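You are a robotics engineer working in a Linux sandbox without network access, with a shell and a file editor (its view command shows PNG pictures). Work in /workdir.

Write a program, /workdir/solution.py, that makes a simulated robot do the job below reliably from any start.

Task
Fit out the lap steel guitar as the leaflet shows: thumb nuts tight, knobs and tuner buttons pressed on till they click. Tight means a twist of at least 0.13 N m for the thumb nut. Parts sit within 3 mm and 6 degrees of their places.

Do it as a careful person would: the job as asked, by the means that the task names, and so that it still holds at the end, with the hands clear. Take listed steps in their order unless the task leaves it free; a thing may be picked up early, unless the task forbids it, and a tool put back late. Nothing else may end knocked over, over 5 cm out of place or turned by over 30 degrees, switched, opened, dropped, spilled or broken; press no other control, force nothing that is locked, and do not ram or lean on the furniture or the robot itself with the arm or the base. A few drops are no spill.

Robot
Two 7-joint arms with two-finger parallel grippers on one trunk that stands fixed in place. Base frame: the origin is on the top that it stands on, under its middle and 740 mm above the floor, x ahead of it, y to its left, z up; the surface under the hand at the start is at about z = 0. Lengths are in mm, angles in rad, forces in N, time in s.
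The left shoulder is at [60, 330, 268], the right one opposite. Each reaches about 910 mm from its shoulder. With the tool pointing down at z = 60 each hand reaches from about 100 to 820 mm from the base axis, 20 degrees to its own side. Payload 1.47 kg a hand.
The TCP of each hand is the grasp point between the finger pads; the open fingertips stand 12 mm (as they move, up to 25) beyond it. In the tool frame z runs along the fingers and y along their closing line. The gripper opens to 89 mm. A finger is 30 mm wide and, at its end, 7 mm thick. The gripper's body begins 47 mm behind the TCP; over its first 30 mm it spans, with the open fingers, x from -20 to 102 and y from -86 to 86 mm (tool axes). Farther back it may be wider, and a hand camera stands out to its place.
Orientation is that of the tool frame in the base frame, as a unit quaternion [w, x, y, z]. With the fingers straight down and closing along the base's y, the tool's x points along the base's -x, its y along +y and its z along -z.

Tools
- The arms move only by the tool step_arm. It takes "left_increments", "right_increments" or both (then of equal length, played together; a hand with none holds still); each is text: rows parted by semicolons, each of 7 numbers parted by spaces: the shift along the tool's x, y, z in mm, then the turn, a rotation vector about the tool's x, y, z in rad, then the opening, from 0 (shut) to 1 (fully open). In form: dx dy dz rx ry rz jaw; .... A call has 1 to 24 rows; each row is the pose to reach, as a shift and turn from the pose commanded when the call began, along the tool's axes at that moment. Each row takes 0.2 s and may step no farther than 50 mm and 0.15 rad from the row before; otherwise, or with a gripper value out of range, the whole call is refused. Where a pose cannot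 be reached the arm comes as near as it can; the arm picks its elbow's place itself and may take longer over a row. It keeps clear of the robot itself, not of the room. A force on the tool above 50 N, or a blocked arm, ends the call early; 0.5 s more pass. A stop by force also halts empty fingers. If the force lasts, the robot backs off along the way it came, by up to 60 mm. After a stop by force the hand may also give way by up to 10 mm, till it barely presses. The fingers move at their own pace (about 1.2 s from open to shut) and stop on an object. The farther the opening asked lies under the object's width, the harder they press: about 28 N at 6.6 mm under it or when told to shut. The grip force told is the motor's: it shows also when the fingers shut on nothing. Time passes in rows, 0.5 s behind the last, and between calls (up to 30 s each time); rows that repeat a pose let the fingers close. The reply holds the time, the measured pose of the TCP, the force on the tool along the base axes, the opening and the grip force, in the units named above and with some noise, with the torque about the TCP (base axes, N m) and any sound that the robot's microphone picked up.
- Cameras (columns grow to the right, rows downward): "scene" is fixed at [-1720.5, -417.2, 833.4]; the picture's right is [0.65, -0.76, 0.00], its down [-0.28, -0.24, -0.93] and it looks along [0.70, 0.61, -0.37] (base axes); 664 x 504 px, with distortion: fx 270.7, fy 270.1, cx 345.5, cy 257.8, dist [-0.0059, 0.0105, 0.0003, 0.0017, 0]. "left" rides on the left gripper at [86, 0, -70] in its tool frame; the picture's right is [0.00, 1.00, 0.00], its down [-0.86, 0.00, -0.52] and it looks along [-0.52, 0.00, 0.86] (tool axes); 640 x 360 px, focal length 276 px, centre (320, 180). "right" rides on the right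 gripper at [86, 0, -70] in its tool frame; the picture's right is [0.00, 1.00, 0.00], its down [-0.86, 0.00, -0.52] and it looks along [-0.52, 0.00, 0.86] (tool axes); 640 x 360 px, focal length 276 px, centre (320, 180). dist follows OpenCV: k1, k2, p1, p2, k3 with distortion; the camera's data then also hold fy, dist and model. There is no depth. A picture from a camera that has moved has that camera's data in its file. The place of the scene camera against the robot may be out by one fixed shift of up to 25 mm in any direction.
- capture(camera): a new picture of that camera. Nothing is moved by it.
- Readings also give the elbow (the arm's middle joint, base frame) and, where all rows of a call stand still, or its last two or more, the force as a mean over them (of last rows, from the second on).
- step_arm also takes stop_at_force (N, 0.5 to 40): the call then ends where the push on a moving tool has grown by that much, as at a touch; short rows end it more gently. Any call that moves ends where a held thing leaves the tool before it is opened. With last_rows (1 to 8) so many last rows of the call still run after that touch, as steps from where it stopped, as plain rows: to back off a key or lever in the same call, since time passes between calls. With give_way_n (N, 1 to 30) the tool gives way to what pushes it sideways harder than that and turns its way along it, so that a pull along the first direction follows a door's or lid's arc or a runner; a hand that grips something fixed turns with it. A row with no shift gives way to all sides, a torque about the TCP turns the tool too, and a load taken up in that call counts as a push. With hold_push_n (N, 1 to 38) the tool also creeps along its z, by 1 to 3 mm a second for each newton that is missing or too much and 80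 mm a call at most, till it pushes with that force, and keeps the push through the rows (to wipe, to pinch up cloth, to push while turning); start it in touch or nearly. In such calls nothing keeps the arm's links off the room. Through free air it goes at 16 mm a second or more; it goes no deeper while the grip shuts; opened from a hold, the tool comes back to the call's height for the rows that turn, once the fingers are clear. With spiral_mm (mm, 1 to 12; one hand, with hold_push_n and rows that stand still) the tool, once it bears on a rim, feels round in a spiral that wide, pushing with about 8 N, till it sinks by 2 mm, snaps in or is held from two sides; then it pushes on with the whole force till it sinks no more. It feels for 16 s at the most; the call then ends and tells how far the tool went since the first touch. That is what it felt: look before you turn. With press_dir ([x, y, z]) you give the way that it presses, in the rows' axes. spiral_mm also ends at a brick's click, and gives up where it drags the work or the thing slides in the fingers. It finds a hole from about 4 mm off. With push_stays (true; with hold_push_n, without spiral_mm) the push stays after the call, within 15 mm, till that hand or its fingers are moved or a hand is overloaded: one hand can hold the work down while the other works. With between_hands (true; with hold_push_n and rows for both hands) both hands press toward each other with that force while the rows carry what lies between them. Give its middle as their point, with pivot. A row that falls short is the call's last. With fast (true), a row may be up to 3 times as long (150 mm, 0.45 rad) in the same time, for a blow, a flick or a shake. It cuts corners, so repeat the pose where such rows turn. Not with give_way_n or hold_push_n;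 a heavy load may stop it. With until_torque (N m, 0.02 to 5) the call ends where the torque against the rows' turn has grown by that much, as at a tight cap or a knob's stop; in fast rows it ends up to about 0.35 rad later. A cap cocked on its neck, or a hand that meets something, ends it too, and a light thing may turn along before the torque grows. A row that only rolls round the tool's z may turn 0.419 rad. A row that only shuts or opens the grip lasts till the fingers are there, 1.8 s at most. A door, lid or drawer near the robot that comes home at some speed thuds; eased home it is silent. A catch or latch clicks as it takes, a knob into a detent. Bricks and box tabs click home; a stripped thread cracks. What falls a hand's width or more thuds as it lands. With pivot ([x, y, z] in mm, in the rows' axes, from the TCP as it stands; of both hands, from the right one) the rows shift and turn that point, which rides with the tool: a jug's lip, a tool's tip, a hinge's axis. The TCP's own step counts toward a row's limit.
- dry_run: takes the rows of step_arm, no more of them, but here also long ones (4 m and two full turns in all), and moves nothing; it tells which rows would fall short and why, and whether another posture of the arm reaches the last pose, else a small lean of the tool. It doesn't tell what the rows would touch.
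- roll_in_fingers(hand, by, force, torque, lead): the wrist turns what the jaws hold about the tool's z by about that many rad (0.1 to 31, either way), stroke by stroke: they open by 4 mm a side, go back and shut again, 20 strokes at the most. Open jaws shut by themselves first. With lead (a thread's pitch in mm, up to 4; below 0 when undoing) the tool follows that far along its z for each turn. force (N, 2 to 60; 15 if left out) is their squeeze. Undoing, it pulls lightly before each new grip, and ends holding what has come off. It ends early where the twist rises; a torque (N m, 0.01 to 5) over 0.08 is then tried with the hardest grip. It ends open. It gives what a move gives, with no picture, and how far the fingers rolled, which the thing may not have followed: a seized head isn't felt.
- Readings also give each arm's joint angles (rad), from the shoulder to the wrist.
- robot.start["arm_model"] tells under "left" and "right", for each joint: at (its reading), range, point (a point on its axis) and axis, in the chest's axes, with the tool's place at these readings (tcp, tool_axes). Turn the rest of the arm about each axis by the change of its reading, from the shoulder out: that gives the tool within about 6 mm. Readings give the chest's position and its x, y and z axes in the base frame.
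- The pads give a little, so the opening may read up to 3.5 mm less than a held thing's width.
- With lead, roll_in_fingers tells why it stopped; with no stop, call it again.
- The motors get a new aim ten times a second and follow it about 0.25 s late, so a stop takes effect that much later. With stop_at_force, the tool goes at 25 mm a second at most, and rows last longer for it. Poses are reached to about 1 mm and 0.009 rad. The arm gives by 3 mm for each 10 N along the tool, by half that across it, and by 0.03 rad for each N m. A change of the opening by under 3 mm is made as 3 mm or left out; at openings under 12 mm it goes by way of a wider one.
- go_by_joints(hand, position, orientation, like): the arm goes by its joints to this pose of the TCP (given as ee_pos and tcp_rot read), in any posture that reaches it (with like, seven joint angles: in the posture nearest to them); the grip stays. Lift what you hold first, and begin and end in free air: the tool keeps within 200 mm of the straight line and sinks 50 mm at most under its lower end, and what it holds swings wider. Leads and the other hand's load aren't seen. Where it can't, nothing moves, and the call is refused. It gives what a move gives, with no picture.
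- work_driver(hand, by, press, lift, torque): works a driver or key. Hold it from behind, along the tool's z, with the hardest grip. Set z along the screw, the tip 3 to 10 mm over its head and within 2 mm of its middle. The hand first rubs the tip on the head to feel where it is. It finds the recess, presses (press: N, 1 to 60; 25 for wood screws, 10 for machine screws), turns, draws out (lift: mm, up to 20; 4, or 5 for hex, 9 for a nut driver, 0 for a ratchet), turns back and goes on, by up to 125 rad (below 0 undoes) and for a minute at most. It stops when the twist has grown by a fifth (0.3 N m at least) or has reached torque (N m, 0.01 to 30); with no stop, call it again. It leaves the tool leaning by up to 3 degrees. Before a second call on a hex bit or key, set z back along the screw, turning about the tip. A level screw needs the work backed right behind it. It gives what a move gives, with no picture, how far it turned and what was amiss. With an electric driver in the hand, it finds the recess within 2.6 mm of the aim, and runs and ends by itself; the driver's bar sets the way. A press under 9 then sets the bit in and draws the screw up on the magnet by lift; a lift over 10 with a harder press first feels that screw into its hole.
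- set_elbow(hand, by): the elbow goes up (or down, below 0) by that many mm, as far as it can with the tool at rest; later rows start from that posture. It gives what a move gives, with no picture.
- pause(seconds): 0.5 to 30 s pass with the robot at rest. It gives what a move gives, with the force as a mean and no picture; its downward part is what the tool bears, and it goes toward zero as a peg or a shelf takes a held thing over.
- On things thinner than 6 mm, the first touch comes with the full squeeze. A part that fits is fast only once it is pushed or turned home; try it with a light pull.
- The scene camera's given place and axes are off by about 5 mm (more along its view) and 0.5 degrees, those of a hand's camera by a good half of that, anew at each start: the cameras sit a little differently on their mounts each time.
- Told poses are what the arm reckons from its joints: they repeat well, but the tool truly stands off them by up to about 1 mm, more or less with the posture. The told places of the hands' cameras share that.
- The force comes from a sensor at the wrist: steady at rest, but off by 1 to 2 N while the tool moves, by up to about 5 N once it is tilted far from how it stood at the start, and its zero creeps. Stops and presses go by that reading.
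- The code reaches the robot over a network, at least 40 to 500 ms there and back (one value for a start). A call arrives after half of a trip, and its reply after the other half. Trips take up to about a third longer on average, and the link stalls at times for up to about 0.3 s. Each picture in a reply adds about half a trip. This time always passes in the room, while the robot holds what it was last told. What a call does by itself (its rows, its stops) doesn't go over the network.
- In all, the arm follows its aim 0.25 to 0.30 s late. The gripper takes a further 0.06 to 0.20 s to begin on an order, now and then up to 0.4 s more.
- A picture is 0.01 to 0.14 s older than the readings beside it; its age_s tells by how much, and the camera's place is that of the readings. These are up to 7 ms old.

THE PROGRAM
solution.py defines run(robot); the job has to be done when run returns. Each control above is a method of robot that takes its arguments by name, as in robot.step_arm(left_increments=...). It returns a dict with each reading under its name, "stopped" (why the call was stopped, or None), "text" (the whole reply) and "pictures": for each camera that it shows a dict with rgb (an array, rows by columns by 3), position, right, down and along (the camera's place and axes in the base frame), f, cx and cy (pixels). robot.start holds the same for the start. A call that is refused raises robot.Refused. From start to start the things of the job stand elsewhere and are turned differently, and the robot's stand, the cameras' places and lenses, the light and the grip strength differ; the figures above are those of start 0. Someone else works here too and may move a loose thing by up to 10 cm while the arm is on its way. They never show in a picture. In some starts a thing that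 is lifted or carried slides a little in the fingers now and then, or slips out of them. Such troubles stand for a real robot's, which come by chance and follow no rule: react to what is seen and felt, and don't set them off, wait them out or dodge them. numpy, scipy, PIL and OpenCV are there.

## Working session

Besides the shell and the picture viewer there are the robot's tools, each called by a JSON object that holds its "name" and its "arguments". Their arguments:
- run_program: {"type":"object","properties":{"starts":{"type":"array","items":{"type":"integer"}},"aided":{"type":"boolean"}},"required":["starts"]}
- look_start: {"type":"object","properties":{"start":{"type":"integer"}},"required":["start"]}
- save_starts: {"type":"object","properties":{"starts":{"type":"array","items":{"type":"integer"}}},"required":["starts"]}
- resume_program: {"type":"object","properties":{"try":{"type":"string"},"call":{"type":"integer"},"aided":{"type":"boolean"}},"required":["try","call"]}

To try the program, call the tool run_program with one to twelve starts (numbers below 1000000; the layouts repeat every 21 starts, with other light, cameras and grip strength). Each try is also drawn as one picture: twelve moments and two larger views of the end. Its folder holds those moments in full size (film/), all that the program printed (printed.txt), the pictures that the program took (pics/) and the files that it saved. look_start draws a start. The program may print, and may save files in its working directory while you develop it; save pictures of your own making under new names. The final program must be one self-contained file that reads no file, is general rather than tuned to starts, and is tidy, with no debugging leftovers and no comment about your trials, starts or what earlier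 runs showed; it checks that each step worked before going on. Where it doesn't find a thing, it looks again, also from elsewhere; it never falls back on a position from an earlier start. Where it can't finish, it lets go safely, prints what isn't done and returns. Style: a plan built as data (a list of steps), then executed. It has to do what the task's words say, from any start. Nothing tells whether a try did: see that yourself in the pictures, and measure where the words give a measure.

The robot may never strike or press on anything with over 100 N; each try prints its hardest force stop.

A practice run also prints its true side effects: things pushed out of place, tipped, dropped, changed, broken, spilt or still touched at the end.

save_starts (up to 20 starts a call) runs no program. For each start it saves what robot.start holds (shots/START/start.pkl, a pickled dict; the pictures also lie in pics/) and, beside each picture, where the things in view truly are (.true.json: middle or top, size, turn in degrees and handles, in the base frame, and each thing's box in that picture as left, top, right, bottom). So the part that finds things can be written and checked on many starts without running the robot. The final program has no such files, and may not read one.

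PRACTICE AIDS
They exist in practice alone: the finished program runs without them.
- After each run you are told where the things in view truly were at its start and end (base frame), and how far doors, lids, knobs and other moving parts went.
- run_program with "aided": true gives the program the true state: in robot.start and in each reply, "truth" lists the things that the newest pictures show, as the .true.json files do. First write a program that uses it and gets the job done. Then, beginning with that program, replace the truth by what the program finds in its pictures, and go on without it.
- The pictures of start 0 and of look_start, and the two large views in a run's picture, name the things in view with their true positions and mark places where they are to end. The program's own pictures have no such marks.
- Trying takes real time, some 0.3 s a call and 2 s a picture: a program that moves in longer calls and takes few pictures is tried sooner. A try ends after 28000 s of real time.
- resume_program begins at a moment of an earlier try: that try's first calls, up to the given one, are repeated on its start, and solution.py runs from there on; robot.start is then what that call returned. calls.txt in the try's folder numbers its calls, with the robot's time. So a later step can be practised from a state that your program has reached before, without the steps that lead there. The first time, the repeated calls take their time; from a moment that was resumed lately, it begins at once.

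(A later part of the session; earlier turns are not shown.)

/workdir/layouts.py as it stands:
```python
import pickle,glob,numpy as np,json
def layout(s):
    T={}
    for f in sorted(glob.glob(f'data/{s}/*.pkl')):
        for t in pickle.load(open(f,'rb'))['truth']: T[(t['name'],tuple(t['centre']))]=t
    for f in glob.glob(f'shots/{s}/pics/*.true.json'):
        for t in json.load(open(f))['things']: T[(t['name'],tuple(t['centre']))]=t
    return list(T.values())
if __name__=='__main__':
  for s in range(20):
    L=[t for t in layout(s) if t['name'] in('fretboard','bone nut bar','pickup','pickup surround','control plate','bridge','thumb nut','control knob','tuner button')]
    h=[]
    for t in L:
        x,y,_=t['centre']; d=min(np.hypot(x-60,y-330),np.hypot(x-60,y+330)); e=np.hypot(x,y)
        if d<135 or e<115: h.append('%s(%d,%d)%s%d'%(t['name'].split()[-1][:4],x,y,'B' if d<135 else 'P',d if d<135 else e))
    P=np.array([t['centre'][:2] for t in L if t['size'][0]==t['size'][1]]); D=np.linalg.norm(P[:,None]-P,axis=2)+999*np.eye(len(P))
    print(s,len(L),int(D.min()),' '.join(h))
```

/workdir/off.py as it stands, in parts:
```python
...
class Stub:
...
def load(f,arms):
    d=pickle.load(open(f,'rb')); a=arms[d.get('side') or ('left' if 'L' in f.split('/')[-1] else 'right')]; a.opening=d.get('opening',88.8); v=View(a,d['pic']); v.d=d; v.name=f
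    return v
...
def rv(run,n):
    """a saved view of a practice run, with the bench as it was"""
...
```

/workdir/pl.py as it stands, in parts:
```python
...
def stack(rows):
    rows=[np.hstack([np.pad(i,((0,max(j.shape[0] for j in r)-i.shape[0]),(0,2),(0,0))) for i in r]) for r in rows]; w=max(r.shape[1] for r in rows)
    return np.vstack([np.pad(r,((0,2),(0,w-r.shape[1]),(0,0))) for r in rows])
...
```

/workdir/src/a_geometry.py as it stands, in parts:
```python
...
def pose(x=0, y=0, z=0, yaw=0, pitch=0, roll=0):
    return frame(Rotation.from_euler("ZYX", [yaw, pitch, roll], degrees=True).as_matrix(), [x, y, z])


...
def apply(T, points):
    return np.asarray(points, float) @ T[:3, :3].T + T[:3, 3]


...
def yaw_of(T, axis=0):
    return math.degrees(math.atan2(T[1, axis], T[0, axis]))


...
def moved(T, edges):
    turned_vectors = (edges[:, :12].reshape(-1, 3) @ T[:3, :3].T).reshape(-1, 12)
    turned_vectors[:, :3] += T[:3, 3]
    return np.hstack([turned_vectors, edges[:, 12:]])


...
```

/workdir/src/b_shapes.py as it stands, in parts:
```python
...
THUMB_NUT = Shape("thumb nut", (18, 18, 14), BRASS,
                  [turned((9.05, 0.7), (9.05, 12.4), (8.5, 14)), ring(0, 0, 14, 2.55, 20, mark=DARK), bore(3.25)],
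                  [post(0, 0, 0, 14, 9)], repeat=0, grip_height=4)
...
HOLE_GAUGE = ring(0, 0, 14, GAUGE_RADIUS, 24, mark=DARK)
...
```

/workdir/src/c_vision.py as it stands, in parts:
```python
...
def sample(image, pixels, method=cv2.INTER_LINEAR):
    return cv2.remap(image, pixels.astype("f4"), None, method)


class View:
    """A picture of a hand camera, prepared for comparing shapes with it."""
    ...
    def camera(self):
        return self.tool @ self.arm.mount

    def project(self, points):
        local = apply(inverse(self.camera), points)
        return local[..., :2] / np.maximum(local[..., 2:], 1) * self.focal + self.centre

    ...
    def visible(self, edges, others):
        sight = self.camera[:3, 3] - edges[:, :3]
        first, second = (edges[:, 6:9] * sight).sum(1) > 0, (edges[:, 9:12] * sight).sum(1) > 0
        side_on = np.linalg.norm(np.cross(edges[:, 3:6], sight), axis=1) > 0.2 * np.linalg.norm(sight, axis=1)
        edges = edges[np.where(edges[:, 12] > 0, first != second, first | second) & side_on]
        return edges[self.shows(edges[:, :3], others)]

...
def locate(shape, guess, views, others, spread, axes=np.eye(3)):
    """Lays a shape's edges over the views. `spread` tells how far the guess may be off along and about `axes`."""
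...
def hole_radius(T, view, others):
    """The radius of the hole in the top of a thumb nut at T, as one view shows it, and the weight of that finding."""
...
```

{"name": "run_program", "arguments": {"starts": [1,4,6,10,13,15,17,19], "aided": true}}

```text
start 1: the program ran to its end; ended at 1001 s after 628 calls; force stops 0; side effects: steel thumb1 is still touched; picture: runs/039_start1/film.png
truly, at the start (base frame, mm): fretboard middle [260.0, 235.0, 15.0], turned -90.0 degrees; pickup middle [235.0, -42.0, 15.0], turned -5.0 degrees; pickup surround middle [205.0, -149.0, 5.0], turned 23.0 degrees; control plate middle [109.0, -76.0, 14.0], turned -96.0 degrees; lap steel body middle [372.0, 55.0, 30.0], turned -90.0 degrees; long batten rest middle [260.0, 235.0, 6.0], turned -90.0 degrees; leaflet middle [598.0, 87.0, 133.0], turned -94.0 degrees; packet of strings middle [330.0, 570.0, 9.0], turned -82.0 degrees; tin of wax middle [330.0, -470.0, 16.0], turned -90.0 degrees
truly, at the end (base frame, mm): fretboard middle [260.0, 235.0, 15.0], turned -90.0 degrees; pickup middle [235.0, -42.0, 15.0], turned -5.0 degrees; pickup surround middle [205.0, -149.0, 5.0], turned 23.0 degrees; control plate middle [109.0, -76.0, 14.0], turned -96.0 degrees; bridge middle [241.0, -276.0, 9.0], turned 21.0 degrees; thumb nut middle [300.0, -375.0, 8.0], turned 135.0 degrees; tuner button middle [162.0, 418.0, 10.0], turned -124.0 degrees; tuner button middle [163.0, 374.0, 10.0], turned -86.0 degrees; tuner button middle [104.0, 161.0, 10.0], turned -62.0 degrees; tuner button middle [174.0, 191.0, 10.0], turned -101.0 degrees; tin of wax middle [330.0, -470.0, 16.0], turned -90.0 degrees; packet of strings middle [330.0, 570.0, 9.0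], turned -82.0 degrees; lap steel body middle [372.0, 55.0, 30.0], turned -90.0 degrees; long batten rest middle [260.0, 235.0, 6.0], turned -90.0 degrees; banded pack of coasters middle [340.0, 870.0, 12.0], turned -90.0 degrees
---------------------------------------------------------------------------------------------------------------------------------------------------------------------------------------------------------------------------------------------------------------------------------------------------------------------------------------------------------------------------------------------------------------------------------------------------------------------------------------------------------------------------------------------------------------------------------------------------------------------------------------------------------------------------------------------------------------------------------------------------------------------------------------------------------------------------------------------------------------------------------------------------------------------------------------------------------------------------------------------------------------------------------------------------------------------------------------------------------------------------------------------------------------------------------------------------------------------------------------------------------------------------------------------------------------------------------------------------------------------------------------------------------------------------------------------------------------------------------------------------------------------------------------------------------------------------------------------------------------------------------------------------------------------------------------------------------------------------------------------------------------------------------------------------------------------------------------------------------------------------------------------------------------------------------------------------------------------------------------------------------------------------------------------------------------------------------------------------------------------------------------------------------------------------------------------------------------------------------------------------------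------------------------------------------------------------------------------------------------------------------------------------------------------------------------------------------------------------------------------------------------------------------------------------------------------------
[623 1000.5] end; real 1261 s

start 4: the program ran to its end; ended at 1001 s after 574 calls; force stops 0; side effects: none; picture: runs/039_start4/film.png
truly, at the start (base frame, mm): fretboard middle [260.0, 235.0, 15.0], turned -90.0 degrees; bone nut bar middle [140.0, 95.0, 12.0], turned -6.0 degrees; pickup middle [229.0, -44.0, 15.0], turned -8.0 degrees; pickup surround middle [217.0, -160.0, 5.0], turned -10.0 degrees; control plate middle [134.0, -158.0, 14.0], turned -68.0 degrees; bridge middle [232.0, -265.0, 9.0], turned 1.0 degrees; thumb nut middle [155.0, -263.0, 7.0], turned -100.0 degrees; thumb nut middle [272.0, -374.0, 7.0], turned -60.0 degrees; control knob middle [176.0, -7.0, 9.0], turned -92.0 degrees; control knob middle [128.0, -20.0, 9.0], turned -103.0 degrees; tuner button middle [166.0, 386.0, 10.0], turned -86.0 degrees; tuner button middle [92.0, 239.0, 10.0], turned -111.0 degrees; tuner button middle [197.0, 348.0, 10.0], turned -61.0 degrees; tuner button middle [163.0, 237.0, 10.0], turned -69.0 degrees; tuner button middle [144.0, 196.0, 10.0], turned -118.0 degrees; tuner button middle [197.0, 38.0, 10.0], turned -59.0 degrees
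truly, at the end (base frame, mm): fretboard middle [260.0, 235.0, 15.0], turned -90.0 degrees; bone nut bar middle [140.0, 95.0, 12.0], turned -6.0 degrees; pickup middle [229.0, -44.0, 15.0], turned -8.0 degrees; pickup surround middle [217.0, -160.0, 5.0], turned -10.0 degrees; control plate middle [134.0, -158.0, 14.0], turned -68.0 degrees; bridge middle [232.0, -265.0, 9.0], turned 1.0 degrees; thumb nut middle [155.0, -263.0, 7.0], turned -100.0 degrees; thumb nut middle [302.0, -372.0, 7.0], turned 35.0 degrees; control knob middle [176.0, -7.0, 9.0], turned -92.0 degrees; control knob middle [128.0, -20.0, 9.0], turned -103.0 degrees; tuner button middle [166.0, 386.0, 10.0], turned -86.0 degrees; tuner button middle [92.0, 239.0, 10.0], turned -111.0 degrees; tuner button middle [197.0, 348.0, 10.0], turned -61.0 degrees; tuner button middle [163.0, 237.0, 10.0], turned -69.0 degrees; tuner button middle [144.0, 196.0, 10.0], turned -118.0 degrees; tuner button middle [197.0, 38.0, 10.0], turned -59.0 degrees
--------------------------------------------------------------------------------------------------------------------------------------------------------------------------------------------------------------------------------------------------------------------------------------------------------------------------------------------------------------------------------------------------------------------------------------------------------------------------------------------------------------------------------------------------------------------------------------------------------------------------------------------------------------------------------------------------------------------------------------------------------------------------------------------------------------------------------------------------------------------------------------------------------------------------------------------------------------------------------------------------------------------------------------------------------------------------------------------------------------------------------------------------------------------------------------------------------------------------------------------------------------------------------------------------------------------------------------------------------------------------------------------------------------------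-------------------------------------------------------------------------------------------------------------------------------------------------------------------------------------------------------------------------------------------------------------------------------------------------------------------------------------------------------------------------------------------------------------------------------------------------------------------------------------------------------------------------------------------------------------------------------------------------------------------------------------------------------------------------------------------------------------------------------------------------------------------------------------------------------------------------------------------------------------------------------------------------------------------------------------------------------------------------------------------------------------------------------------------------------------------------------------------------------------------------------------------------
[569 1001.1] end; real 1175 s

start 6: the program ran to its end; ended at 1001 s after 445 calls; force stops 0; side effects: steel thumb0 is still touched; picture: runs/039_start6/film.png
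truly, at the start (base frame, mm): fretboard middle [260.0, 235.0, 15.0], turned -90.0 degrees; pickup middle [252.0, -48.0, 15.0], turned 1.0 degrees; pickup surround middle [206.0, -154.0, 5.0], turned 4.0 degrees; control plate middle [98.0, -90.0, 14.0], turned -105.0 degrees; control knob middle [163.0, -8.0, 9.0], turned -83.0 degrees; control knob middle [204.0, -70.0, 9.0], turned -77.0 degrees; leaflet middle [591.0, 187.0, 133.0], turned -86.0 degrees; lap steel body middle [372.0, 55.0, 30.0], turned -90.0 degrees; long batten rest middle [260.0, 235.0, 6.0], turned -90.0 degrees; short batten rest middle [98.0, -90.0, 6.0], turned -105.0 degrees
truly, at the end (base frame, mm): fretboard middle [260.0, 235.0, 15.0], turned -90.0 degrees; pickup middle [252.0, -48.0, 15.0], turned 1.0 degrees; pickup surround middle [206.0, -154.0, 5.0], turned 4.0 degrees; control plate middle [98.0, -90.0, 14.0], turned -105.0 degrees; bridge middle [239.0, -287.0, 9.0], turned -10.0 degrees; thumb nut middle [300.0, -374.0, 14.0], turned 0.0 degrees; thumb nut middle [180.0, -232.0, 7.0], turned -56.0 degrees; control knob middle [163.0, -8.0, 9.0], turned -83.0 degrees; control knob middle [204.0, -70.0, 9.0], turned -77.0 degrees; tuner button middle [140.0, 405.0, 10.0], turned -114.0 degrees; tuner button middle [113.0, 249.0, 10.0], turned -73.0 degrees; tuner button middle [184.0, 329.0, 10.0], turned -111.0 degrees; tuner button middle [130.0, 160.0, 10.0], turned -106.0 degrees; tuner button middle [200.0, 233.0, 10.0], turned -77.0 degrees; tin of wax middle [330.0, -470.0, 16.0], turned -90.0 degrees; packet of strings middle [330.0, 570.0, 9.0], turned -82.0 degrees
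------------------------------------------------------------------------------------------------------------------------------------------------------------------------------------------------------------------------------------------------------------------------------------------------------------------------------------------------------------------------------------------------------------------------------------------------------------------------------------------------------------------------------------------------------------------------------------------------------------------------------------------------------------------------------------------------------------------------------------------------------------------------------------------------------------------------------------------------------------------------------------------------------------------------------------------------------------------------------------------------------------------------------------------------------------------------------------------------------------------------------------------------------------------------------------------------------------------------------------------------------------------------------------------------------------------------------------------------------------------------------------------------------------------------------------------------------------------------------------------------------------------------------------------------------------------------------------------------------------------------------------------------------------------------------------------------------------------------------------------------------------------------------------------------------------------------------------------------------------------------------------------------------------------------------------------------------------------------------------------------------------------------------------------------------------------------------------------------------------------------------------------------------------------------------------------------------------------------------------------------------------------------------------------------------------------------------------------------------------------------------------------------------------------------------------------------------------------------------------------------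---------------------------------------------------------------------
[445 1000.6] end; real 1406 s

start 10: the program ran to its end; ended at 1002 s after 520 calls; force stops 0; side effects: steel thumb1 is still touched; picture: runs/039_start10/film.png
truly, at the start (base frame, mm): fretboard middle [260.0, 135.0, 15.0], turned -90.0 degrees; pickup middle [258.0, -155.0, 15.0], turned 4.0 degrees; pickup surround middle [247.0, -264.0, 5.0], turned -1.0 degrees; leaflet middle [602.0, -10.0, 133.0], turned -93.0 degrees; lap steel body middle [372.0, -45.0, 30.0], turned -90.0 degrees; tin of wax middle [330.0, -570.0, 16.0], turned -90.0 degrees
truly, at the end (base frame, mm): fretboard middle [260.0, 135.0, 15.0], turned -90.0 degrees; bone nut bar middle [155.0, -39.0, 12.0], turned 2.0 degrees; pickup middle [258.0, -155.0, 15.0], turned 4.0 degrees; pickup surround middle [247.0, -264.0, 5.0], turned -1.0 degrees; thumb nut middle [177.0, 100.0, 8.0], turned -91.0 degrees; tuner button middle [102.0, 208.0, 10.0], turned -105.0 degrees; tuner button middle [166.0, 237.0, 10.0], turned -98.0 degrees; tuner button middle [119.0, 157.0, 10.0], turned -94.0 degrees; tuner button middle [104.0, -44.0, 10.0], turned -118.0 degrees; tuner button middle [148.0, 46.0, 10.0], turned -123.0 degrees; long batten rest middle [260.0, 135.0, 6.0], turned -90.0 degrees; packet of strings middle [330.0, 470.0, 9.0], turned -82.0 degrees; lap steel body middle [372.0, -45.0, 30.0], turned -90.0 degrees; banded pack of coasters middle [340.0, 770.0, 12.0], turned -90.0 degrees; wooden muddler middle [334.0, 900.0, 75.0], turned -90.0 degrees; leaflet middle [602.0, -10.0, 133.0], turned -93.0 degrees
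------------------------------------------------------------------------------------------------------------------------------------------------------------------------------------------------------------------------------------------------------------------------------------------------------------------------------------------------------------------------------------------------------------------------------------------------------------------------------------------------------------------------------------------------------------------------------------------------------------------------------------------------------------------------------------------------------------------------------------------------------------------------------------------------------------------------------------------------------------------------------------------------------------------------------------------------------------------------------------------------------------------------------------------------------------------------------------------------------------------------------------------------------------------------------------------------------------------------------------------------------------------------------------------------------------------------------------------------------------------------------------------------------------------------------------------------------------------------------------------------------------------------------------------------------------------------------------------------------------------------------------------------------------------------------------------------------------------------------------------------------------------------------------------------------------------------------------------------------------------------------------------------------------------------------------------------------------------------------------------------------------------------------------------------------------------------------------------------------------------------------------------------------------------------------------------------------------------------------------------------------------------------------------------------------------------------------------------------------------------------------------------------------------------------------------------------------------------------------------------------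---------------------------------------------------------------------
[517 1002.0] end; real 1196 s

start 13: the program ran to its end; ended at 1008 s after 519 calls; force stops 0; side effects: none; picture: runs/039_start13/film.png
truly, at the start (base frame, mm): fretboard middle [260.0, 135.0, 15.0], turned -90.0 degrees; bone nut bar middle [169.0, -31.0, 12.0], turned 7.0 degrees; pickup middle [230.0, -124.0, 15.0], turned 18.0 degrees; control plate middle [108.0, -134.0, 14.0], turned -74.0 degrees; bridge middle [248.0, -415.0, 9.0], turned 5.0 degrees; leaflet middle [585.0, -35.0, 133.0], turned -92.0 degrees; tin of wax middle [330.0, -570.0, 16.0], turned -90.0 degrees; long batten rest middle [260.0, 135.0, 6.0], turned -90.0 degrees; lap steel body middle [372.0, -45.0, 30.0], turned -90.0 degrees
truly, at the end (base frame, mm): fretboard middle [260.0, 135.0, 15.0], turned -90.0 degrees; bone nut bar middle [169.0, -31.0, 12.0], turned 7.0 degrees; pickup middle [230.0, -124.0, 15.0], turned 18.0 degrees; pickup surround middle [226.0, -297.0, 5.0], turned 9.0 degrees; control plate middle [108.0, -134.0, 14.0], turned -74.0 degrees; bridge middle [248.0, -415.0, 9.0], turned 5.0 degrees; thumb nut middle [168.0, 74.0, 7.0], turned -168.0 degrees; thumb nut middle [170.0, -329.0, 7.0], turned -118.0 degrees; control knob middle [176.0, -111.0, 9.0], turned -92.0 degrees; control knob middle [205.0, -184.0, 9.0], turned -93.0 degrees; tuner button middle [186.0, 265.0, 10.0], turned -54.0 degrees; tuner button middle [139.0, 169.0, 10.0], turned -113.0 degrees; tuner button middle [198.0, 184.0, 10.0], turned -56.0 degrees; tuner button middle [128.0, 72.0, 10.0], turned -71.0 degrees; tuner button middle [178.0, 29.0, 10.0], turned -78.0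 degrees; long batten rest middle [260.0, 135.0, 6.0], turned -90.0 degrees
--------------------------------------------------------------------------------------------------------------------------------------------------------------------------------------------------------------------------------------------------------------------------------------------------------------------------------------------------------------------------------------------------------------------------------------------------------------------------------------------------------------------------------------------------------------------------------------------------------------------------------------------------------------------------------------------------------------------------------------------------------------------------------------------------------------------------------------------------------------------------------------------------------------------------------------------------------------------------------------------------------------------------------------------------------------------------------------------------------------------------------------------------------------------------------------------------------------------------------------------------------------------------------------------------------------------------------------------------------------------------------------------------------------------------------------------------------------------------------------------------------------------------------------------------------------------------------------------------------------------------------------------------------------------------------------------------------------------------------------------------------------------------------------------------------------------------------------------------------------------------------------------------------------------------------------------------------------------------------------------------------------------------------------------------------------------------------------------------------------------------------------------------------------------------------------------------------------------------------------------------------------------------------------------------------------------------------------------------------------------------------------------------------------------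-------------------------------------------------------------------------------------------------------------------------------------------------
[514 1008.4] end; real 1156 s

start 15: the program ran to its end; ended at 1002 s after 567 calls; force stops 0; side effects: none; picture: runs/039_start15/film.png
truly, at the start (base frame, mm): fretboard middle [260.0, 235.0, 15.0], turned -90.0 degrees; pickup middle [260.0, -45.0, 15.0], turned 1.0 degrees; pickup surround middle [240.0, -172.0, 5.0], turned -12.0 degrees; control plate middle [161.0, -142.0, 14.0], turned -79.0 degrees; bridge middle [251.0, -310.0, 9.0], turned -13.0 degrees; leaflet middle [591.0, 16.0, 133.0], turned -88.0 degrees; lap steel body middle [372.0, 55.0, 30.0], turned -90.0 degrees; long batten rest middle [260.0, 235.0, 6.0], turned -90.0 degrees
truly, at the end (base frame, mm): fretboard middle [260.0, 235.0, 15.0], turned -90.0 degrees; pickup middle [260.0, -45.0, 15.0], turned 1.0 degrees; pickup surround middle [240.0, -172.0, 5.0], turned -12.0 degrees; control plate middle [161.0, -142.0, 14.0], turned -79.0 degrees; thumb nut middle [225.0, -401.0, 8.0], turned 1.0 degrees; tuner button middle [159.0, 372.0, 10.0], turned -113.0 degrees; tuner button middle [139.0, 225.0, 10.0], turned -60.0 degrees; tuner button middle [109.0, 184.0, 10.0], turned -80.0 degrees; tin of wax middle [330.0, -470.0, 16.0], turned -90.0 degrees; packet of strings middle [330.0, 570.0, 9.0], turned -82.0 degrees; long batten rest middle [260.0, 235.0, 6.0], turned -90.0 degrees; lap steel body middle [372.0, 55.0, 30.0], turned -90.0 degrees; banded pack of coasters middle [340.0, 870.0, 12.0], turned -90.0 degrees
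------------------------------------------------------------------------------------------------------------------------------------------------------------------------------------------------------------------------------------------------------------------------------------------------------------------------------------------------------------------------------------------------------------------------------------------------------------------------------------------------------------------------------------------------------------------------------------------------------------------------------------------------------------------------------------------------------------------------------------------------------------------------------------------------------------------------------------------------------------------------------------------------------------------------------------------------------------------------------------------------------------------------------------------------------------------------------------------------------------------------------------------------------------------------------------------------------------------------------------------------------------------------------------------------------------------------------------------------------------------------------------------------------------------------------------------------------------------------------------------------------------------------------------------------------------------------------------------------------------------------------------------------------------------------------------------------------------------------------------------------------------------------------------------------------------------------------------------------------------------------------------------------------------------------------------------------------------------------------------------------------------------------------------------------------------------------------------------------------------------------------------------------------------------------------------------------------------------------------------------------------------------------------------------------------------------------------------------------------------------------------------------------------------------------------------------------------------------------------------------------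---------------------------------------------------------------------
[562 1002.0] end; real 1172 s

start 17: the program ran to its end; ended at 1000 s after 610 calls; force stops 0; side effects: none; picture: runs/039_start17/film.png
truly, at the start (base frame, mm): fretboard middle [260.0, 135.0, 15.0], turned -90.0 degrees; pickup middle [247.0, -151.0, 15.0], turned 0.0 degrees; pickup surround middle [227.0, -261.0, 5.0], turned 2.0 degrees; bridge middle [245.0, -418.0, 9.0], turned -2.0 degrees; thumb nut middle [164.0, -375.0, 7.0], turned -116.0 degrees; tin of wax middle [330.0, -570.0, 16.0], turned -90.0 degrees; leaflet middle [599.0, 62.0, 133.0], turned -87.0 degrees; lap steel body middle [372.0, -45.0, 30.0], turned -90.0 degrees
truly, at the end (base frame, mm): fretboard middle [260.0, 135.0, 15.0], turned -90.0 degrees; bone nut bar middle [131.0, -62.0, 12.0], turned -13.0 degrees; pickup middle [247.0, -151.0, 15.0], turned 0.0 degrees; pickup surround middle [227.0, -261.0, 5.0], turned 2.0 degrees; control plate middle [96.0, -175.0, 14.0], turned -111.0 degrees; bridge middle [245.0, -418.0, 9.0], turned -2.0 degrees; thumb nut middle [144.0, -271.0, 7.0], turned -119.0 degrees; thumb nut middle [174.0, -125.0, 7.0], turned 152.0 degrees; control knob middle [179.0, -51.0, 9.0], turned -70.0 degrees; control knob middle [147.0, -207.0, 9.0], turned -91.0 degrees; tuner button middle [165.0, 8.0, 10.0], turned -71.0 degrees; short batten rest middle [96.0, -175.0, 6.0], turned -111.0 degrees; lap steel body middle [372.0, -45.0, 30.0], turned -90.0 degrees; packet of strings middle [330.0, 470.0, 9.0], turned -82.0 degrees; long batten rest middle [260.0, 135.0, 6.0], turned -90.0 degrees; banded pack of coasters middle [340.0, 770.0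, 12.0], turned -90.0 degrees
------------------------------------------------------------------------------------------------------------------------------------------------------------------------------------------------------------------------------------------------------------------------------------------------------------------------------------------------------------------------------------------------------------------------------------------------------------------------------------------------------------------------------------------------------------------------------------------------------------------------------------------------------------------------------------------------------------------------------------------------------------------------------------------------------------------------------------------------------------------------------------------------------------------------------------------------------------------------------------------------------------------------------------------------------------------------------------------------------------------------------------------------------------------------------------------------------------------------------------------------------------------------------------------------------------------------------------------------------------------------------------------------------------------------------------------------------------------------------------------------------------------------------------------------------------------------------------------------------------------------------------------------------------------------------------------------------------------------------------------------------------------------------------------------------------------------------------------------------------------------------------------------------------------------------------------------------------------------------------------------------------------------------------------------------------------------------------------------------------------------------------------------------------------------------------------------------------------------------------------------------------------------------------------------------------------------------------------------------------------------------------------------------------------------------------------------------------------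---------------------------------------------------------------------------------------------------
[607 1000.4] end; real 1255 s

start 19: the program ran to its end; ended at 1001 s after 455 calls; force stops 0; side effects: steel thumb0 is still touched; picture: runs/039_start19/film.png
truly, at the start (base frame, mm): fretboard middle [260.0, 35.0, 15.0], turned -90.0 degrees; bone nut bar middle [173.0, -124.0, 12.0], turned 18.0 degrees; pickup middle [254.0, -226.0, 15.0], turned -11.0 degrees; pickup surround middle [188.0, -334.0, 5.0], turned -15.0 degrees; control plate middle [107.0, -218.0, 14.0], turned -61.0 degrees; bridge middle [239.0, -484.0, 9.0], turned 13.0 degrees; control knob middle [197.0, -200.0, 9.0], turned -123.0 degrees; control knob middle [182.0, -247.0, 9.0], turned -108.0 degrees; tuner button middle [144.0, 187.0, 10.0], turned -69.0 degrees; tuner button middle [110.0, 81.0, 10.0], turned -104.0 degrees; tuner button middle [191.0, 94.0, 10.0], turned -95.0 degrees; tuner button middle [149.0, -29.0, 10.0], turned -82.0 degrees; tuner button middle [111.0, -84.0, 10.0], turned -74.0 degrees; tuner button middle [190.0, -70.0, 10.0], turned -84.0 degrees; leaflet middle [591.0, -111.0, 133.0], turned -90.0 degrees; lap steel body middle [372.0, -145.0, 30.0], turned -90.0 degrees
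truly, at the end (base frame, mm): fretboard middle [261.0, 35.0, 15.0], turned -90.0 degrees; bone nut bar middle [173.0, -124.0, 12.0], turned 18.0 degrees; pickup middle [254.0, -226.0, 15.0], turned -11.0 degrees; pickup surround middle [188.0, -334.0, 5.0], turned -15.0 degrees; control plate middle [107.0, -218.0, 14.0], turned -61.0 degrees; bridge middle [239.0, -484.0, 9.0], turned 13.0 degrees; thumb nut middle [191.0, 0.0, 83.0], turned 151.0 degrees; control knob middle [197.0, -200.0, 9.0], turned -123.0 degrees; control knob middle [182.0, -247.0, 9.0], turned -108.0 degrees; tuner button middle [144.0, 187.0, 10.0], turned -69.0 degrees; tuner button middle [110.0, 81.0, 10.0], turned -104.0 degrees; tuner button middle [191.0, 94.0, 10.0], turned -95.0 degrees; tuner button middle [149.0, -29.0, 10.0], turned -82.0 degrees; tuner button middle [111.0, -84.0, 10.0], turned -74.0 degrees; tuner button middle [190.0, -70.0, 10.0], turned -84.0 degrees; long batten rest middle [260.0, 35.0, 6.0], turned -90.0 degrees
----------------------------------------------------------------------------------------------------------------------------------------------------------------------------------------------------------------------------------------------------------------------------------------------------------------------------------------------------------------------------------------------------------------------------------------------------------------------------------------------------------------------------------------------------------------------------------------------------------------------------------------------------------------------------------------------------------------------------------------------------------------------------------------------------------------------------------------------------------------------------------------------------------------------------------------------------------------------------------------------------------------------------------------------------------------------------------------------------------------------------------------------------------------------------------------------------------------------------------------------------------------------------------------------------------------------------------------------------------------------------------------------------------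-----------------------------------------------------------------------------------------------------------------------------------------------------------------------------------------------------------------------------------------------------------------------------------------------------------------------------------------------------------------------------------------------------------------------------------------------------------------------------------------------------------------------------------------------------------------------------------------------------------------------------------------------------------------------------------------------------------------------------------------------------------------------------------------------------------------------------------------------------------------------------------------------------------------------------------------------------------------------------------------------------------------------------------------------------------------------------------------------------------------------------------------------------------
[451 1000.7] end; real 1146 s
```

```bash
cd /workdir; for r in runs/039_*; do echo == $r; grep -E "DROP|ends|Trouble" $r/printed.txt | grep -v "slipped out" | sed -E 's/\([-0-9. ]+ y[-0-9.]+ t([0-9.]+)\)/t\1/; s/^\[ *([0-9]+) +[0-9.]+\] +/\1 /; s/err\[[^]]*\]//; s/Trouble with the thumb nut at .-30, -337. on the body//' | grep -v DROP | cut -c1-130; done
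```

```text
== runs/039_start1
60 ends kept t2.0 T2.30/128 T1.99/133 T2.24/122 T2.35/238 T2.20/235 T2.31/233  tilt 0
87 ends kept t3.3 T2.40/87 T2.49/102 T2.59/72 T2.68/208 T2.90/234 T2.97/198  tilt 180
129 ends REVERSED t177.6 U2.68/126 U2.61/133 U2.83/120 U2.83/205 U2.93/228 U3.00/225  tilt 180
163 ends REVERSED t177.8 U2.84/148 U2.75/154 U2.82/141 U3.04/231 U2.92/231 U3.11/222  tilt 180
195 ends kept t92.2 T2.46/83 U2.96/36 T4.10/4 T2.60/191 U2.72/95  tilt 90
226 ends kept t89.5 T2.24/109 T3.13/24 T2.66/41 T2.46/212 T2.59/86 T2.57/94  tilt 90
257 ends kept t1.8 T2.27/143 T2.31/131 T2.08/155 T2.32/230 T2.41/225 T2.21/236  tilt 0
282 ends kept t2.0 T2.30/127 T1.98/128 T2.27/126 T2.32/242 T2.18/231 T2.37/232  tilt 0
309 ends REVERSED t176.5 U2.31/87 U2.37/90 U2.73/89 U2.73/226 U2.94/235 U3.12/191  tilt 180
344 ends kept t90.8 T1.11/6 U3.30/12 T2.89/51 T2.68/68 U3.33/27 T2.12/10  tilt 90
376 ends kept t2.5 T2.24/147 T2.33/141 T2.07/147 T2.31/233 T2.41/224 T2.24/234  tilt 0
402 ends REVERSED t176.3 U2.94/171 U2.65/109 U3.13/172 U2.92/190 U2.91/214 
433 ends REVERSED t178.0 U2.62/132 U2.73/158 U2.79/129 U2.79/187 U2.91/239 U3.09/220  tilt 180
465 ends kept t91.2 T3.30/13 U2.95/17 T3.17/28 T2.71/57 U3.50/45 T2.09/106  tilt 90
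497 ends kept t2.3 T2.28/142 T2.28/139 T2.07/143 T2.31/233 T2.41/225 T2.21/230  tilt 0
522 ends kept t2.6 T2.28/127 T1.98/133 T2.30/123 T2.31/244 T2.20/231 T2.33/234  tilt 0
547 ends kept t2.6 T2.28/123 T1.98/130 T2.21/121 T2.34/238 T2.17/231 T2.31/238  tilt 0
574 ends kept t91.8 T5.21/7 U4.80/9 T2.47/60 T2.59/26 U2.61/58 T2.65/191  tilt 90
607 ends REVERSED t91.0 T3.16/3 U4.68/7 T2.87/33 T2.87/52 U4.92/7 T2.89/132  tilt 90
== runs/039_start10
63 ends REVERSED t89.9 T2.37/41 U4.77/4 T3.39/5  tilt 90
82 ends kept t91.3 T3.69/6 T2.67/23 T2.80/73 T2.70/88 U4.19/12  tilt 90
115 ends kept t177.5 U2.82/145 U2.81/143 U2.81/143 U3.03/241 U2.92/222 U2.78/141  tilt 180
148 ends REVERSED t89.9 U5.38/6 T2.80/45 U2.90/81 U2.46/11 U2.70/154 T2.53/205  tilt 90
180 ends kept t2.2 T2.34/154 T2.40/153 T2.31/151 T2.39/250 T2.29/252 T2.43/230  tilt 0
209 ends kept t90.8 T3.19/20 U4.36/6 T2.67/144 U2.51/24 T2.73/125  tilt 90
245 ends kept t2.7 T2.43/156 T2.36/157 T2.26/155 T2.34/252 T2.32/250 T2.42/236  tilt 0
274 ends REVERSED t91.1 U3.28/18 T3.18/18 U4.29/8 U2.94/118 T4.29/12 U3.23/62  tilt 90
307 ends kept t1.7 T2.62/158 T2.58/152 T2.69/153 T2.65/260 T2.60/259 T2.64/248  tilt 0
334 ends kept t0.9 T2.58/131 T2.58/136 T2.51/132 T2.64/258 T2.65/245 T2.61/262  tilt 0
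374 ends kept t91.4 U2.96/56 T2.61/100 T4.18/1 U2.53/132 T2.68/207  tilt 90
405 ends REVERSED t92.7 U3.05/105 U2.95/47 U3.04/111 U3.16/124  tilt 90
442 ends kept t1.7 T2.39/154 T2.38/155 T2.33/153 T2.37/250 T2.35/245 T2.34/250  tilt 0
471 ends kept t90.4 U2.86/5 T2.82/34 U3.81/25 U3.43/105 T4.41/6 U3.17/103  tilt 90
502 ends REVERSED t89.8 T3.35/13 U2.70/50 T2.47/50 U2.77/70  tilt 90
== runs/039_start13
79 ends kept t90.0 U3.07/59 U2.93/65 U3.32/146 U3.14/182  tilt 90
110 ends kept t90.1 T3.24/22 T2.59/116 U2.79/60 T2.10/28 T2.74/234 U3.08/101  tilt 90
141 ends kept t0.8 T2.64/163 T2.56/164 T2.77/172 T2.61/272 T2.68/258 T2.75/315  tilt 0
168 ends kept t90.2 U3.04/73 U3.12/48 U3.06/203 U2.93/85  tilt 90
: a pose was out of reach.
209 ends kept t90.1 T2.69/58 T2.59/64 T2.52/65  tilt 90
242 ends kept t4.1 T2.10/150 T2.18/152 T2.07/159 T2.19/213 T2.07/231 T2.27/235  tilt 0
295 ends REVERSED t178.4 U3.31/208 U3.28/165 U3.31/148 U3.16/231 U3.17/262 U2.92/174  tilt 180
335 ends kept t92.5 T3.34/24 U3.02/16 T2.40/80 T2.75/55 T2.60/160 U2.79/72  tilt 90
358 ends kept t91.9 T3.95/15 U4.46/18 T2.27/88 T2.70/64 T2.66/167 U2.48/145  tilt 90
392 ends kept t0.6 T2.62/163 T2.55/163 T2.71/179 T2.64/273 T2.70/256 T2.77/321  tilt 0
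421 ends kept t177.7 U3.21/119 U3.29/180 U3.11/99 U3.20/223 U3.34/222 U3.33/260  tilt 180
454 ends kept t90.3 U3.16/83 U2.83/77 T2.62/101 U3.15/130 U3.30/180 T2.77/234  tilt 90
491 ends kept t4.8 T2.07/146 T2.07/107 T2.08/142 T2.20/214 T2.13/248 T2.10/180  tilt 0
== runs/039_start15
79 ends REVERSED t91.7 U2.36/35 U2.84/68 U2.65/75 U3.02/206 T2.69/92  tilt 90
: a pose was out of reach.
111 ends kept t89.5 T2.61/70 T2.53/108 U3.47/5 T2.74/137 T2.29/162 U3.01/17  tilt 90
143 ends kept t0.1 T2.62/143 T2.62/139 T2.53/151 T2.66/236 T2.66/235 T2.61/234  tilt 0
168 ends kept t178.0 U3.13/126 U3.17/119 U3.21/137 U3.23/207 U3.30/235 U3.25/221  tilt 180
200 ends kept t89.6 T2.97/26 U3.41/25 T2.55/92 T2.73/81 U3.15/60 T2.85/136  tilt 90
232 ends kept t0.6 T2.60/148 T2.61/150 T2.53/146 T2.63/243 T2.68/235 T2.64/235  tilt 0
259 ends kept t0.3 T2.62/118 T2.47/121 T2.62/123 T2.63/239 T2.61/238 T2.62/240  tilt 0
285 ends kept t2.9 T2.30/74 T2.46/84 T2.52/111 T2.59/249 T2.60/239 T2.76/294  tilt 0
327 ends kept t1.4 T2.64/127 T2.54/129 T2.63/128 T2.62/248 T2.61/235 T2.62/243  tilt 0
352 ends kept t178.4 U3.23/162 U3.18/130 U3.22/154 U3.24/207 U3.37/236 U3.32/229  tilt 180
386 ends kept t90.7 T3.00/24 U3.59/29 T2.59/70 T2.74/70 U3.11/39 T2.41/151  tilt 90
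418 ends kept t0.3 T2.61/148 T2.61/151 T2.56/147 T2.63/243 T2.68/234 T2.63/235  tilt 0
443 ends kept t0.9 T2.60/131 T2.52/132 T2.56/126 T2.62/244 T2.60/236 T2.65/238  tilt 0
468 ends kept t1.0 T2.53/127 T2.50/133 T2.61/123 T2.61/245 T2.60/236 T2.64/241  tilt 0
495 ends kept t0.4 T2.59/128 T2.49/127 T2.64/127 T2.63/245 T2.61/234 T2.64/235  tilt 0
522 ends kept t176.8 U2.92/81 U3.18/98 U3.06/100 U3.04/201 U3.37/229 U3.14/157 
555 ends REVERSED t89.8 U2.82/38 T3.37/26 U2.54/67 U2.85/58 T2.28/36 U2.83/111  tilt 90
== runs/039_start17
77 ends REVERSED t90.7 U3.98/12 U2.84/62 T3.76/16 U3.03/143 U2.91/125  tilt 90
108 ends kept t93.1 T2.61/84 T2.50/82 T2.42/182 T2.61/174  tilt 90
140 ends kept t1.2 T2.34/154 T2.33/154 T2.51/145 T2.38/246 T2.36/241 T2.50/232  tilt 0
168 ends kept t89.3 T4.58/9 U3.19/9 T2.22/61 T2.46/193 U3.25/143  tilt 90
205 ends kept t1.7 T2.30/154 T2.47/150 T2.30/152 T2.36/250 T2.36/243 T2.50/230  tilt 0
233 ends REVERSED t176.1 U2.72/84 U2.80/104 U2.60/99 U3.09/231 U2.87/216 U2.91/185 
265 ends REVERSED t90.2 U3.08/56 U3.03/148 T4.80/13  tilt 90
301 ends kept t2.2 T2.47/158 T2.44/157 T2.52/150 T2.49/262 T2.49/264 T2.59/244  tilt 0
331 ends kept t1.4 T2.42/131 T2.53/130 T2.27/128 T2.37/246 T2.35/251 T2.51/231  tilt 0
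357 ends kept t0.8 T2.38/131 T2.42/129 T2.36/131 T2.36/249 T2.33/247 T2.52/231  tilt 0
382 ends kept t1.6 T2.40/129 T2.52/128 T2.36/131 T2.34/248 T2.35/250 T2.53/228  tilt 0
408 ends kept t2.0 T2.39/130 T2.47/134 T2.30/127 T2.39/240 T2.30/245 T2.49/230  tilt 0
434 ends kept t2.2 T2.34/130 T2.41/128 T2.29/131 T2.40/247 T2.35/249 T2.48/230  tilt 0
459 ends REVERSED t176.1 U2.75/91 U2.78/70 U2.77/128 U3.14/226 U2.78/191 U3.06/214  tilt 180
493 ends kept t88.8 T2.61/42 T2.28/100 U3.14/5 T2.55/92 T2.58/221 U3.46/90  tilt 90
526 ends kept t1.6 T2.38/157 T2.46/147 T2.34/155 T2.38/249 T2.34/246 T2.52/228  tilt 0
552 ends kept t89.9 T4.18/2 T2.60/62 U3.43/30 T2.86/38 U2.61/93 T2.50/114  tilt 90
584 ends kept t92.5 T2.46/83 T2.48/85 T2.53/181  tilt 90
== runs/039_start19
79 ends kept t178.5 U3.03/89 U2.91/104 U2.89/97 U2.98/180 U3.11/163 U2.87/183 
114 ends kept t2.8 T2.64/180 T2.60/155 T2.57/169 T2.56/240 T2.56/238 T2.57/233  tilt 0
143 ends kept t177.4 U3.16/172 U2.98/119 U3.09/152 U3.09/201 U3.06/150 U2.98/154  tilt 180
176 ends kept t91.3 T2.52/80 T2.58/32 T2.58/165 T2.61/164  tilt 90
212 ends kept t1.9 T2.51/145 T2.57/148 T2.54/147 T2.58/239 T2.57/237 T2.56/239  tilt 0
242 ends kept t89.4 U2.67/3 T2.49/40 U3.03/35 U2.93/136  tilt 90
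259 ends REVERSED t88.5 U3.75/13 U3.11/78 T2.71/64 U3.48/22 U3.00/138 T2.55/98  tilt 90
280 ends kept t89.6 U3.29/23 T2.62/57 U3.29/63 U2.41/16 U3.05/166 T2.65/103  tilt 90
313 ends kept t1.7 T2.53/138 T2.60/130 T2.42/140 T2.50/227 T2.60/211 T2.50/227  tilt 0
343 ends kept t89.6 T2.40/41 U2.61/35 U4.49/1 T2.61/162 T2.51/174  tilt 90
376 ends kept t1.2 T2.54/145 T2.59/139 T2.48/143 T2.52/220 T2.59/212 T2.52/220  tilt 0
408 ends kept t1.5 T2.61/127 T2.40/122 T2.62/121 T2.47/232 T2.64/212 T2.49/225  tilt 0
435 ends kept t179.3 U2.92/91 U2.83/65 U3.05/151 U3.20/192 U2.85/143 U2.98/182  tilt 180
== runs/039_start4
62 ends REVERSED t177.6 U2.69/101 U2.64/88 U2.92/134 U2.83/202 U3.05/234 U3.18/187 
84 ends kept t178.7 U3.05/160 U3.13/329 U2.91/93 U2.94/237 U2.99/163 U3.04/235  tilt 180
117 ends kept t91.2 T3.25/21 U3.15/15 T1.82/18 T2.69/56 U3.12/19 T2.31/94  tilt 90
149 ends kept t1.1 T2.41/145 T2.41/140 T2.21/148 T2.44/232 T2.48/228 T2.37/230  tilt 0
174 ends kept t1.6 T2.39/125 T2.13/124 T2.45/127 T2.43/240 T2.32/234 T2.44/235  tilt 0
199 ends kept t1.8 T2.38/127 T2.14/128 T2.47/124 T2.44/235 T2.34/234 T2.48/230  tilt 0
226 ends kept t2.2 T2.39/120 T2.27/145 T2.33/109 T2.45/230 T2.42/237 T2.36/230  tilt 0
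251 ends kept t1.3 T2.41/131 T2.12/125 T2.40/134 T2.43/236 T2.34/236 T2.44/236  tilt 0
276 ends kept t1.8 T2.40/132 T2.06/124 T2.54/134 T2.49/232 T2.31/235 T2.46/229  tilt 0
301 ends kept t1.5 T2.41/124 T2.15/127 T2.41/125 T2.46/234 T2.36/234 T2.46/232  tilt 0
326 ends kept t1.9 T2.39/127 T2.12/128 T2.49/124 T2.41/238 T2.35/234 T2.48/233  tilt 0
352 ends kept t1.4 T2.44/118 T2.17/132 T2.32/116 T2.40/239 T2.34/235 T2.48/230  tilt 0
379 ends REVERSED t178.2 U2.88/104 U2.63/88 U2.84/126 U2.87/201 U3.07/236 U3.10/151  tilt 180
416 ends REVERSED t90.9 U2.20/11 T3.78/19 U3.00/85 U2.71/51 T2.66/72 U2.94/179  tilt 90
449 ends kept t0.3 T2.41/146 T2.42/145 T2.22/146 T2.41/234 T2.49/226 T2.37/230  tilt 0
474 ends kept t2.0 T2.42/114 T2.20/137 T2.29/106 T2.46/236 T2.34/228 T2.44/234  tilt 0
499 ends kept t1.4 T2.47/128 T2.09/126 T2.48/126 T2.44/236 T2.34/233 T2.47/228  tilt 0
524 ends kept t88.0 T2.39/53 T2.44/56 T2.53/188 T2.44/183  tilt 90
556 ends kept t1.1 T2.33/143 T2.42/134 T2.23/151 T2.40/238 T2.48/223 T2.37/233  tilt 0
== runs/039_start6
79 ends REVERSED t91.7 U2.89/61 U2.91/47 U3.07/141 U3.08/135  tilt 90
111 ends kept t87.7 T2.54/74 T2.43/111 U2.40/3 T2.49/155 T2.50/226 U1.97/3  tilt 90
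143 ends kept t1.0 T2.51/148 T2.49/144 T2.28/159 T2.53/259 T2.57/251 T2.51/253  tilt 0
170 ends REVERSED t90.5 U4.84/3 U2.27/48 T3.51/18 U3.02/147 T2.58/161  tilt 90
192 ends kept t89.8 T2.50/12 T2.38/63 T2.65/213  tilt 90
: there is no room to get at the thumb nut.
205 ends kept t90.7 T2.54/99 U2.75/63 T2.41/80 T2.62/209  tilt 90
: there is no room to get at the thumb nut.
218 ends kept t90.3 T2.46/99 U2.71/57 T2.50/80 T2.65/211  tilt 90
: there is no room to get at the thumb nut.
231 ends kept t90.1 T2.57/96 U2.83/51 T2.44/80 T2.62/213  tilt 90
: there is no room to get at the thumb nut.
244 ends kept t90.2 T2.50/99 U2.96/38 T2.48/78 T2.63/194  tilt 90
: there is no room to get at the thumb nut.
257 ends kept t90.5 T2.43/97 U2.77/51 T2.55/79 T2.63/203  tilt 90
: there is no room to get at the thumb nut.
270 ends kept t89.6 T2.47/101 U2.72/68 T2.39/81 T2.58/209  tilt 90
: there is no room to get at the thumb nut.
283 ends kept t90.0 T2.49/98 U2.89/55 T2.48/79 T2.61/211  tilt 90
: there is no room to get at the thumb nut.
296 ends kept t87.6 T2.46/102 U2.85/56 T2.42/83 T2.56/190  tilt 90
: there is no room to get at the thumb nut.
309 ends kept t90.5 T2.48/98 U2.89/56 T2.50/79 T2.63/199  tilt 90
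: there is no room to get at the thumb nut.
322 ends kept t90.1 T2.51/97 U2.89/52 T2.47/77 T2.64/211  tilt 90
: there is no room to get at the thumb nut.
335 ends kept t89.7 T2.49/100 U2.74/50 T2.42/81 T2.60/210  tilt 90
: there is no room to get at the thumb nut.
348 ends kept t90.4 T2.57/98 U2.87/48 T2.42/77 T2.65/206  tilt 90
: there is no room to get at the thumb nut.
361 ends kept t90.2 T2.48/96 U2.91/42 T2.55/77 T2.64/211  tilt 90
: there is no room to get at the thumb nut.
374 ends kept t90.2 T2.53/97 U3.04/48 T2.49/75 T2.65/206  tilt 90
: there is no room to get at the thumb nut.
387 ends kept t90.0 T2.55/98 U2.82/40 T2.47/81 T2.62/211  tilt 90
: there is no room to get at the thumb nut.
400 ends kept t90.1 T2.51/97 U2.87/46 T2.52/80 T2.66/210  tilt 90
: there is no room to get at the thumb nut.
413 ends kept t90.6 T2.50/99 U2.86/59 T2.53/80 T2.59/211  tilt 90
430 ends kept t88.7 T2.65/64 U2.80/18 T2.34/108 T2.59/220  tilt 90
```

```bash
cd /workdir && cat > t_ends.py <<'EOF'
from off import *
def cases():
    out=[]
    for f in sorted(glob.glob('runs/039_*/e*.pkl')):
        d=pickle.load(open(f,'rb')); run=f.split('/')[1]
        ns=sorted(int(g[-7:-4]) for g in glob.glob(f'runs/{run}/v*.pkl'))
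        ns=[k for k in ns if k<=d['n']][-d['count']:]
        V=[rv(run+'/../'+run,k) if 0 else rv2(run,k) for k in ns]
        c=apply(d['T'],[0,0,7]); tr=[t for v in V for t in v.d['truth'] or [] if t['name']=='thumb nut' and np.linalg.norm(c-t['centre'])<6]
        out.append(dict(run=run,n=d['n'],T=d['T'],others=d['others'],V=V,truth=tr[-1] if tr else None))
    return out
def rv2(run,n):
    d=pickle.load(open(f'runs/{run}/v{n:03d}.pkl','rb')); a=Stub(d['side']); a.opening=d['opening']; a.mount=d['mount']; a.camera_bias=d['bias']; a.table_colour=d['table']
    v=View(a,d['pic']); v.d=d; return v
if __name__=='__main__':
    P=[]
    g=np.linspace(-9,9,73); G=np.stack(np.meshgrid(g,g,[14.]),-1)[:,:,0]
    for c in cases():
        T=c['T']; rec=dict(run=c['run'],n=c['n'],T=T,truth=c['truth'],faces=[])
        for i,v in enumerate(c['V']):
            for k,end in enumerate((T,T@pose(z=14,roll=180))):
                seen=locate(THUMB_NUT,end,[v],c['others'],[0.7,0.7,0.7,2,2,0.01],end[:3,:3]).pose
                e=v.visible(moved(seen,HOLE_GAUGE),c['others'])
                sight=v.camera[:3,3]-apply(seen,[0,0,14]); dist=np.linalg.norm(sight); cs=seen[:3,2]@sight/dist
                if len(e)>=20 and cs>0.15:
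                    # turn so that x is the foreshortened direction
                    loc=seen[:3,:3].T@sight; seen=seen@pose(yaw=math.degrees(math.atan2(loc[1],loc[0])))
                    px=v.project(apply(seen,G))
                    rec['faces'].append(dict(k=k,i=i,dist=dist,cs=cs,rgb=sample(v.d['pic']['rgb'].astype('f4'),px,cv2.INTER_CUBIC),tone=sample(v.tone,px,cv2.INTER_CUBIC),old=hole_radius(seen,v,c['others'])))
        P.append(rec)
    pickle.dump(P,open('ends.pkl','wb')); print(len(P)); print([ (p['truth']['tilt'],p['truth']['yaw'],round(yaw_of(p['T'],2))) for p in P if p['truth'] and p['truth']['tilt']==90][:30]); print(P[0]['truth'])
EOF
time python3 t_ends.py
```

```text
bash: 13917 Killed                     python3 t_ends.py

real	2m4.605s
user	0m10.598s
sys	0m54.108s
```

```bash
cd /workdir && sed -i 's/        out.append(dict(run=run,n=d\[.n.\],T=d\[.T.\],others=d\[.others.\],V=V,truth=tr\[-1\] if tr else None))/        yield dict(run=run,n=d["n"],T=d["T"],others=d["others"],V=V,truth=tr[-1] if tr else None)/; /^    return out/d' t_ends.py && time python3 t_ends.py
```

```text
137
[(90, 135.0, 45), (90, 90.0, 0), (90, -178.0, -88), (90, 0.0, -92), (90, 148.0, 56), (90, -45.0, 43), (90, -16.0, -107), (90, -6.0, -96), (90, -85.0, -174), (90, 136.0, 45), (90, -166.0, -77), (90, -132.0, 136), (90, -89.0, -179), (90, -17.0, -107), (90, 0.0, 88), (90, -98.0, 173), (90, -179.0, 89), (90, -126.0, 143), (90, 0.0, -89), (90, 88.0, -2), (90, 88.0, -2), (90, -95.0, 175), (90, -151.0, 119), (90, 43.0, -47), (90, 0.0, -90), (90, -179.0, -90), (90, 1.0, 90), (90, 69.0, 159), (90, 0.0, 90), (90, 63.0, -27)]
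{'name': 'thumb nut', 'centre': [301.0, -380.0, 7.0], 'size': [18.0, 18.0, 14.0], 'yaw': -63.0, 'tilt': 0, 'foot_top_z': [0.0, 14.0]}
real	0m36.724s
user	0m36.537s
sys	0m0.668s
```

```bash
cd /workdir && cat > t_ends2.py <<'EOF'
import pickle,numpy as np,cv2
np.set_printoptions(suppress=True,precision=2,linewidth=200)
P=pickle.load(open('ends.pkl','rb'))
def label(p):
    """1 if the pose's z end is the true top"""
    t=p['truth']
    if t and t['tilt'] in (0,180): return 1 if (t['tilt']==0)==(p['T'][2,2]>0) else -1
    return 0
if __name__=='__main__':
    rows=[]
    for run in sorted({p['run'] for p in P}):
        top=[f for p in P if p['run']==run and label(p) for f in p['faces'] if f['i']>=3 and (1-2*f['k'])*label(p)==1]
        und=[f for p in P if p['run']==run and label(p) for f in p['faces'] if f['i']>=3 and (1-2*f['k'])*label(p)==-1]
        row=[np.zeros((73,73,3))]*13
        for j,f in enumerate(top[:6]): row[j]=f['rgb']
        for j,f in enumerate(und[:6]): row[7+j]=f['rgb']
        rows.append(np.hstack(row))
    cv2.imwrite('v/m.png',np.vstack(rows)[:,:,::-1].clip(0,255).astype('u1'))
EOF
python3 t_ends2.py
```

```text
(no output)
```

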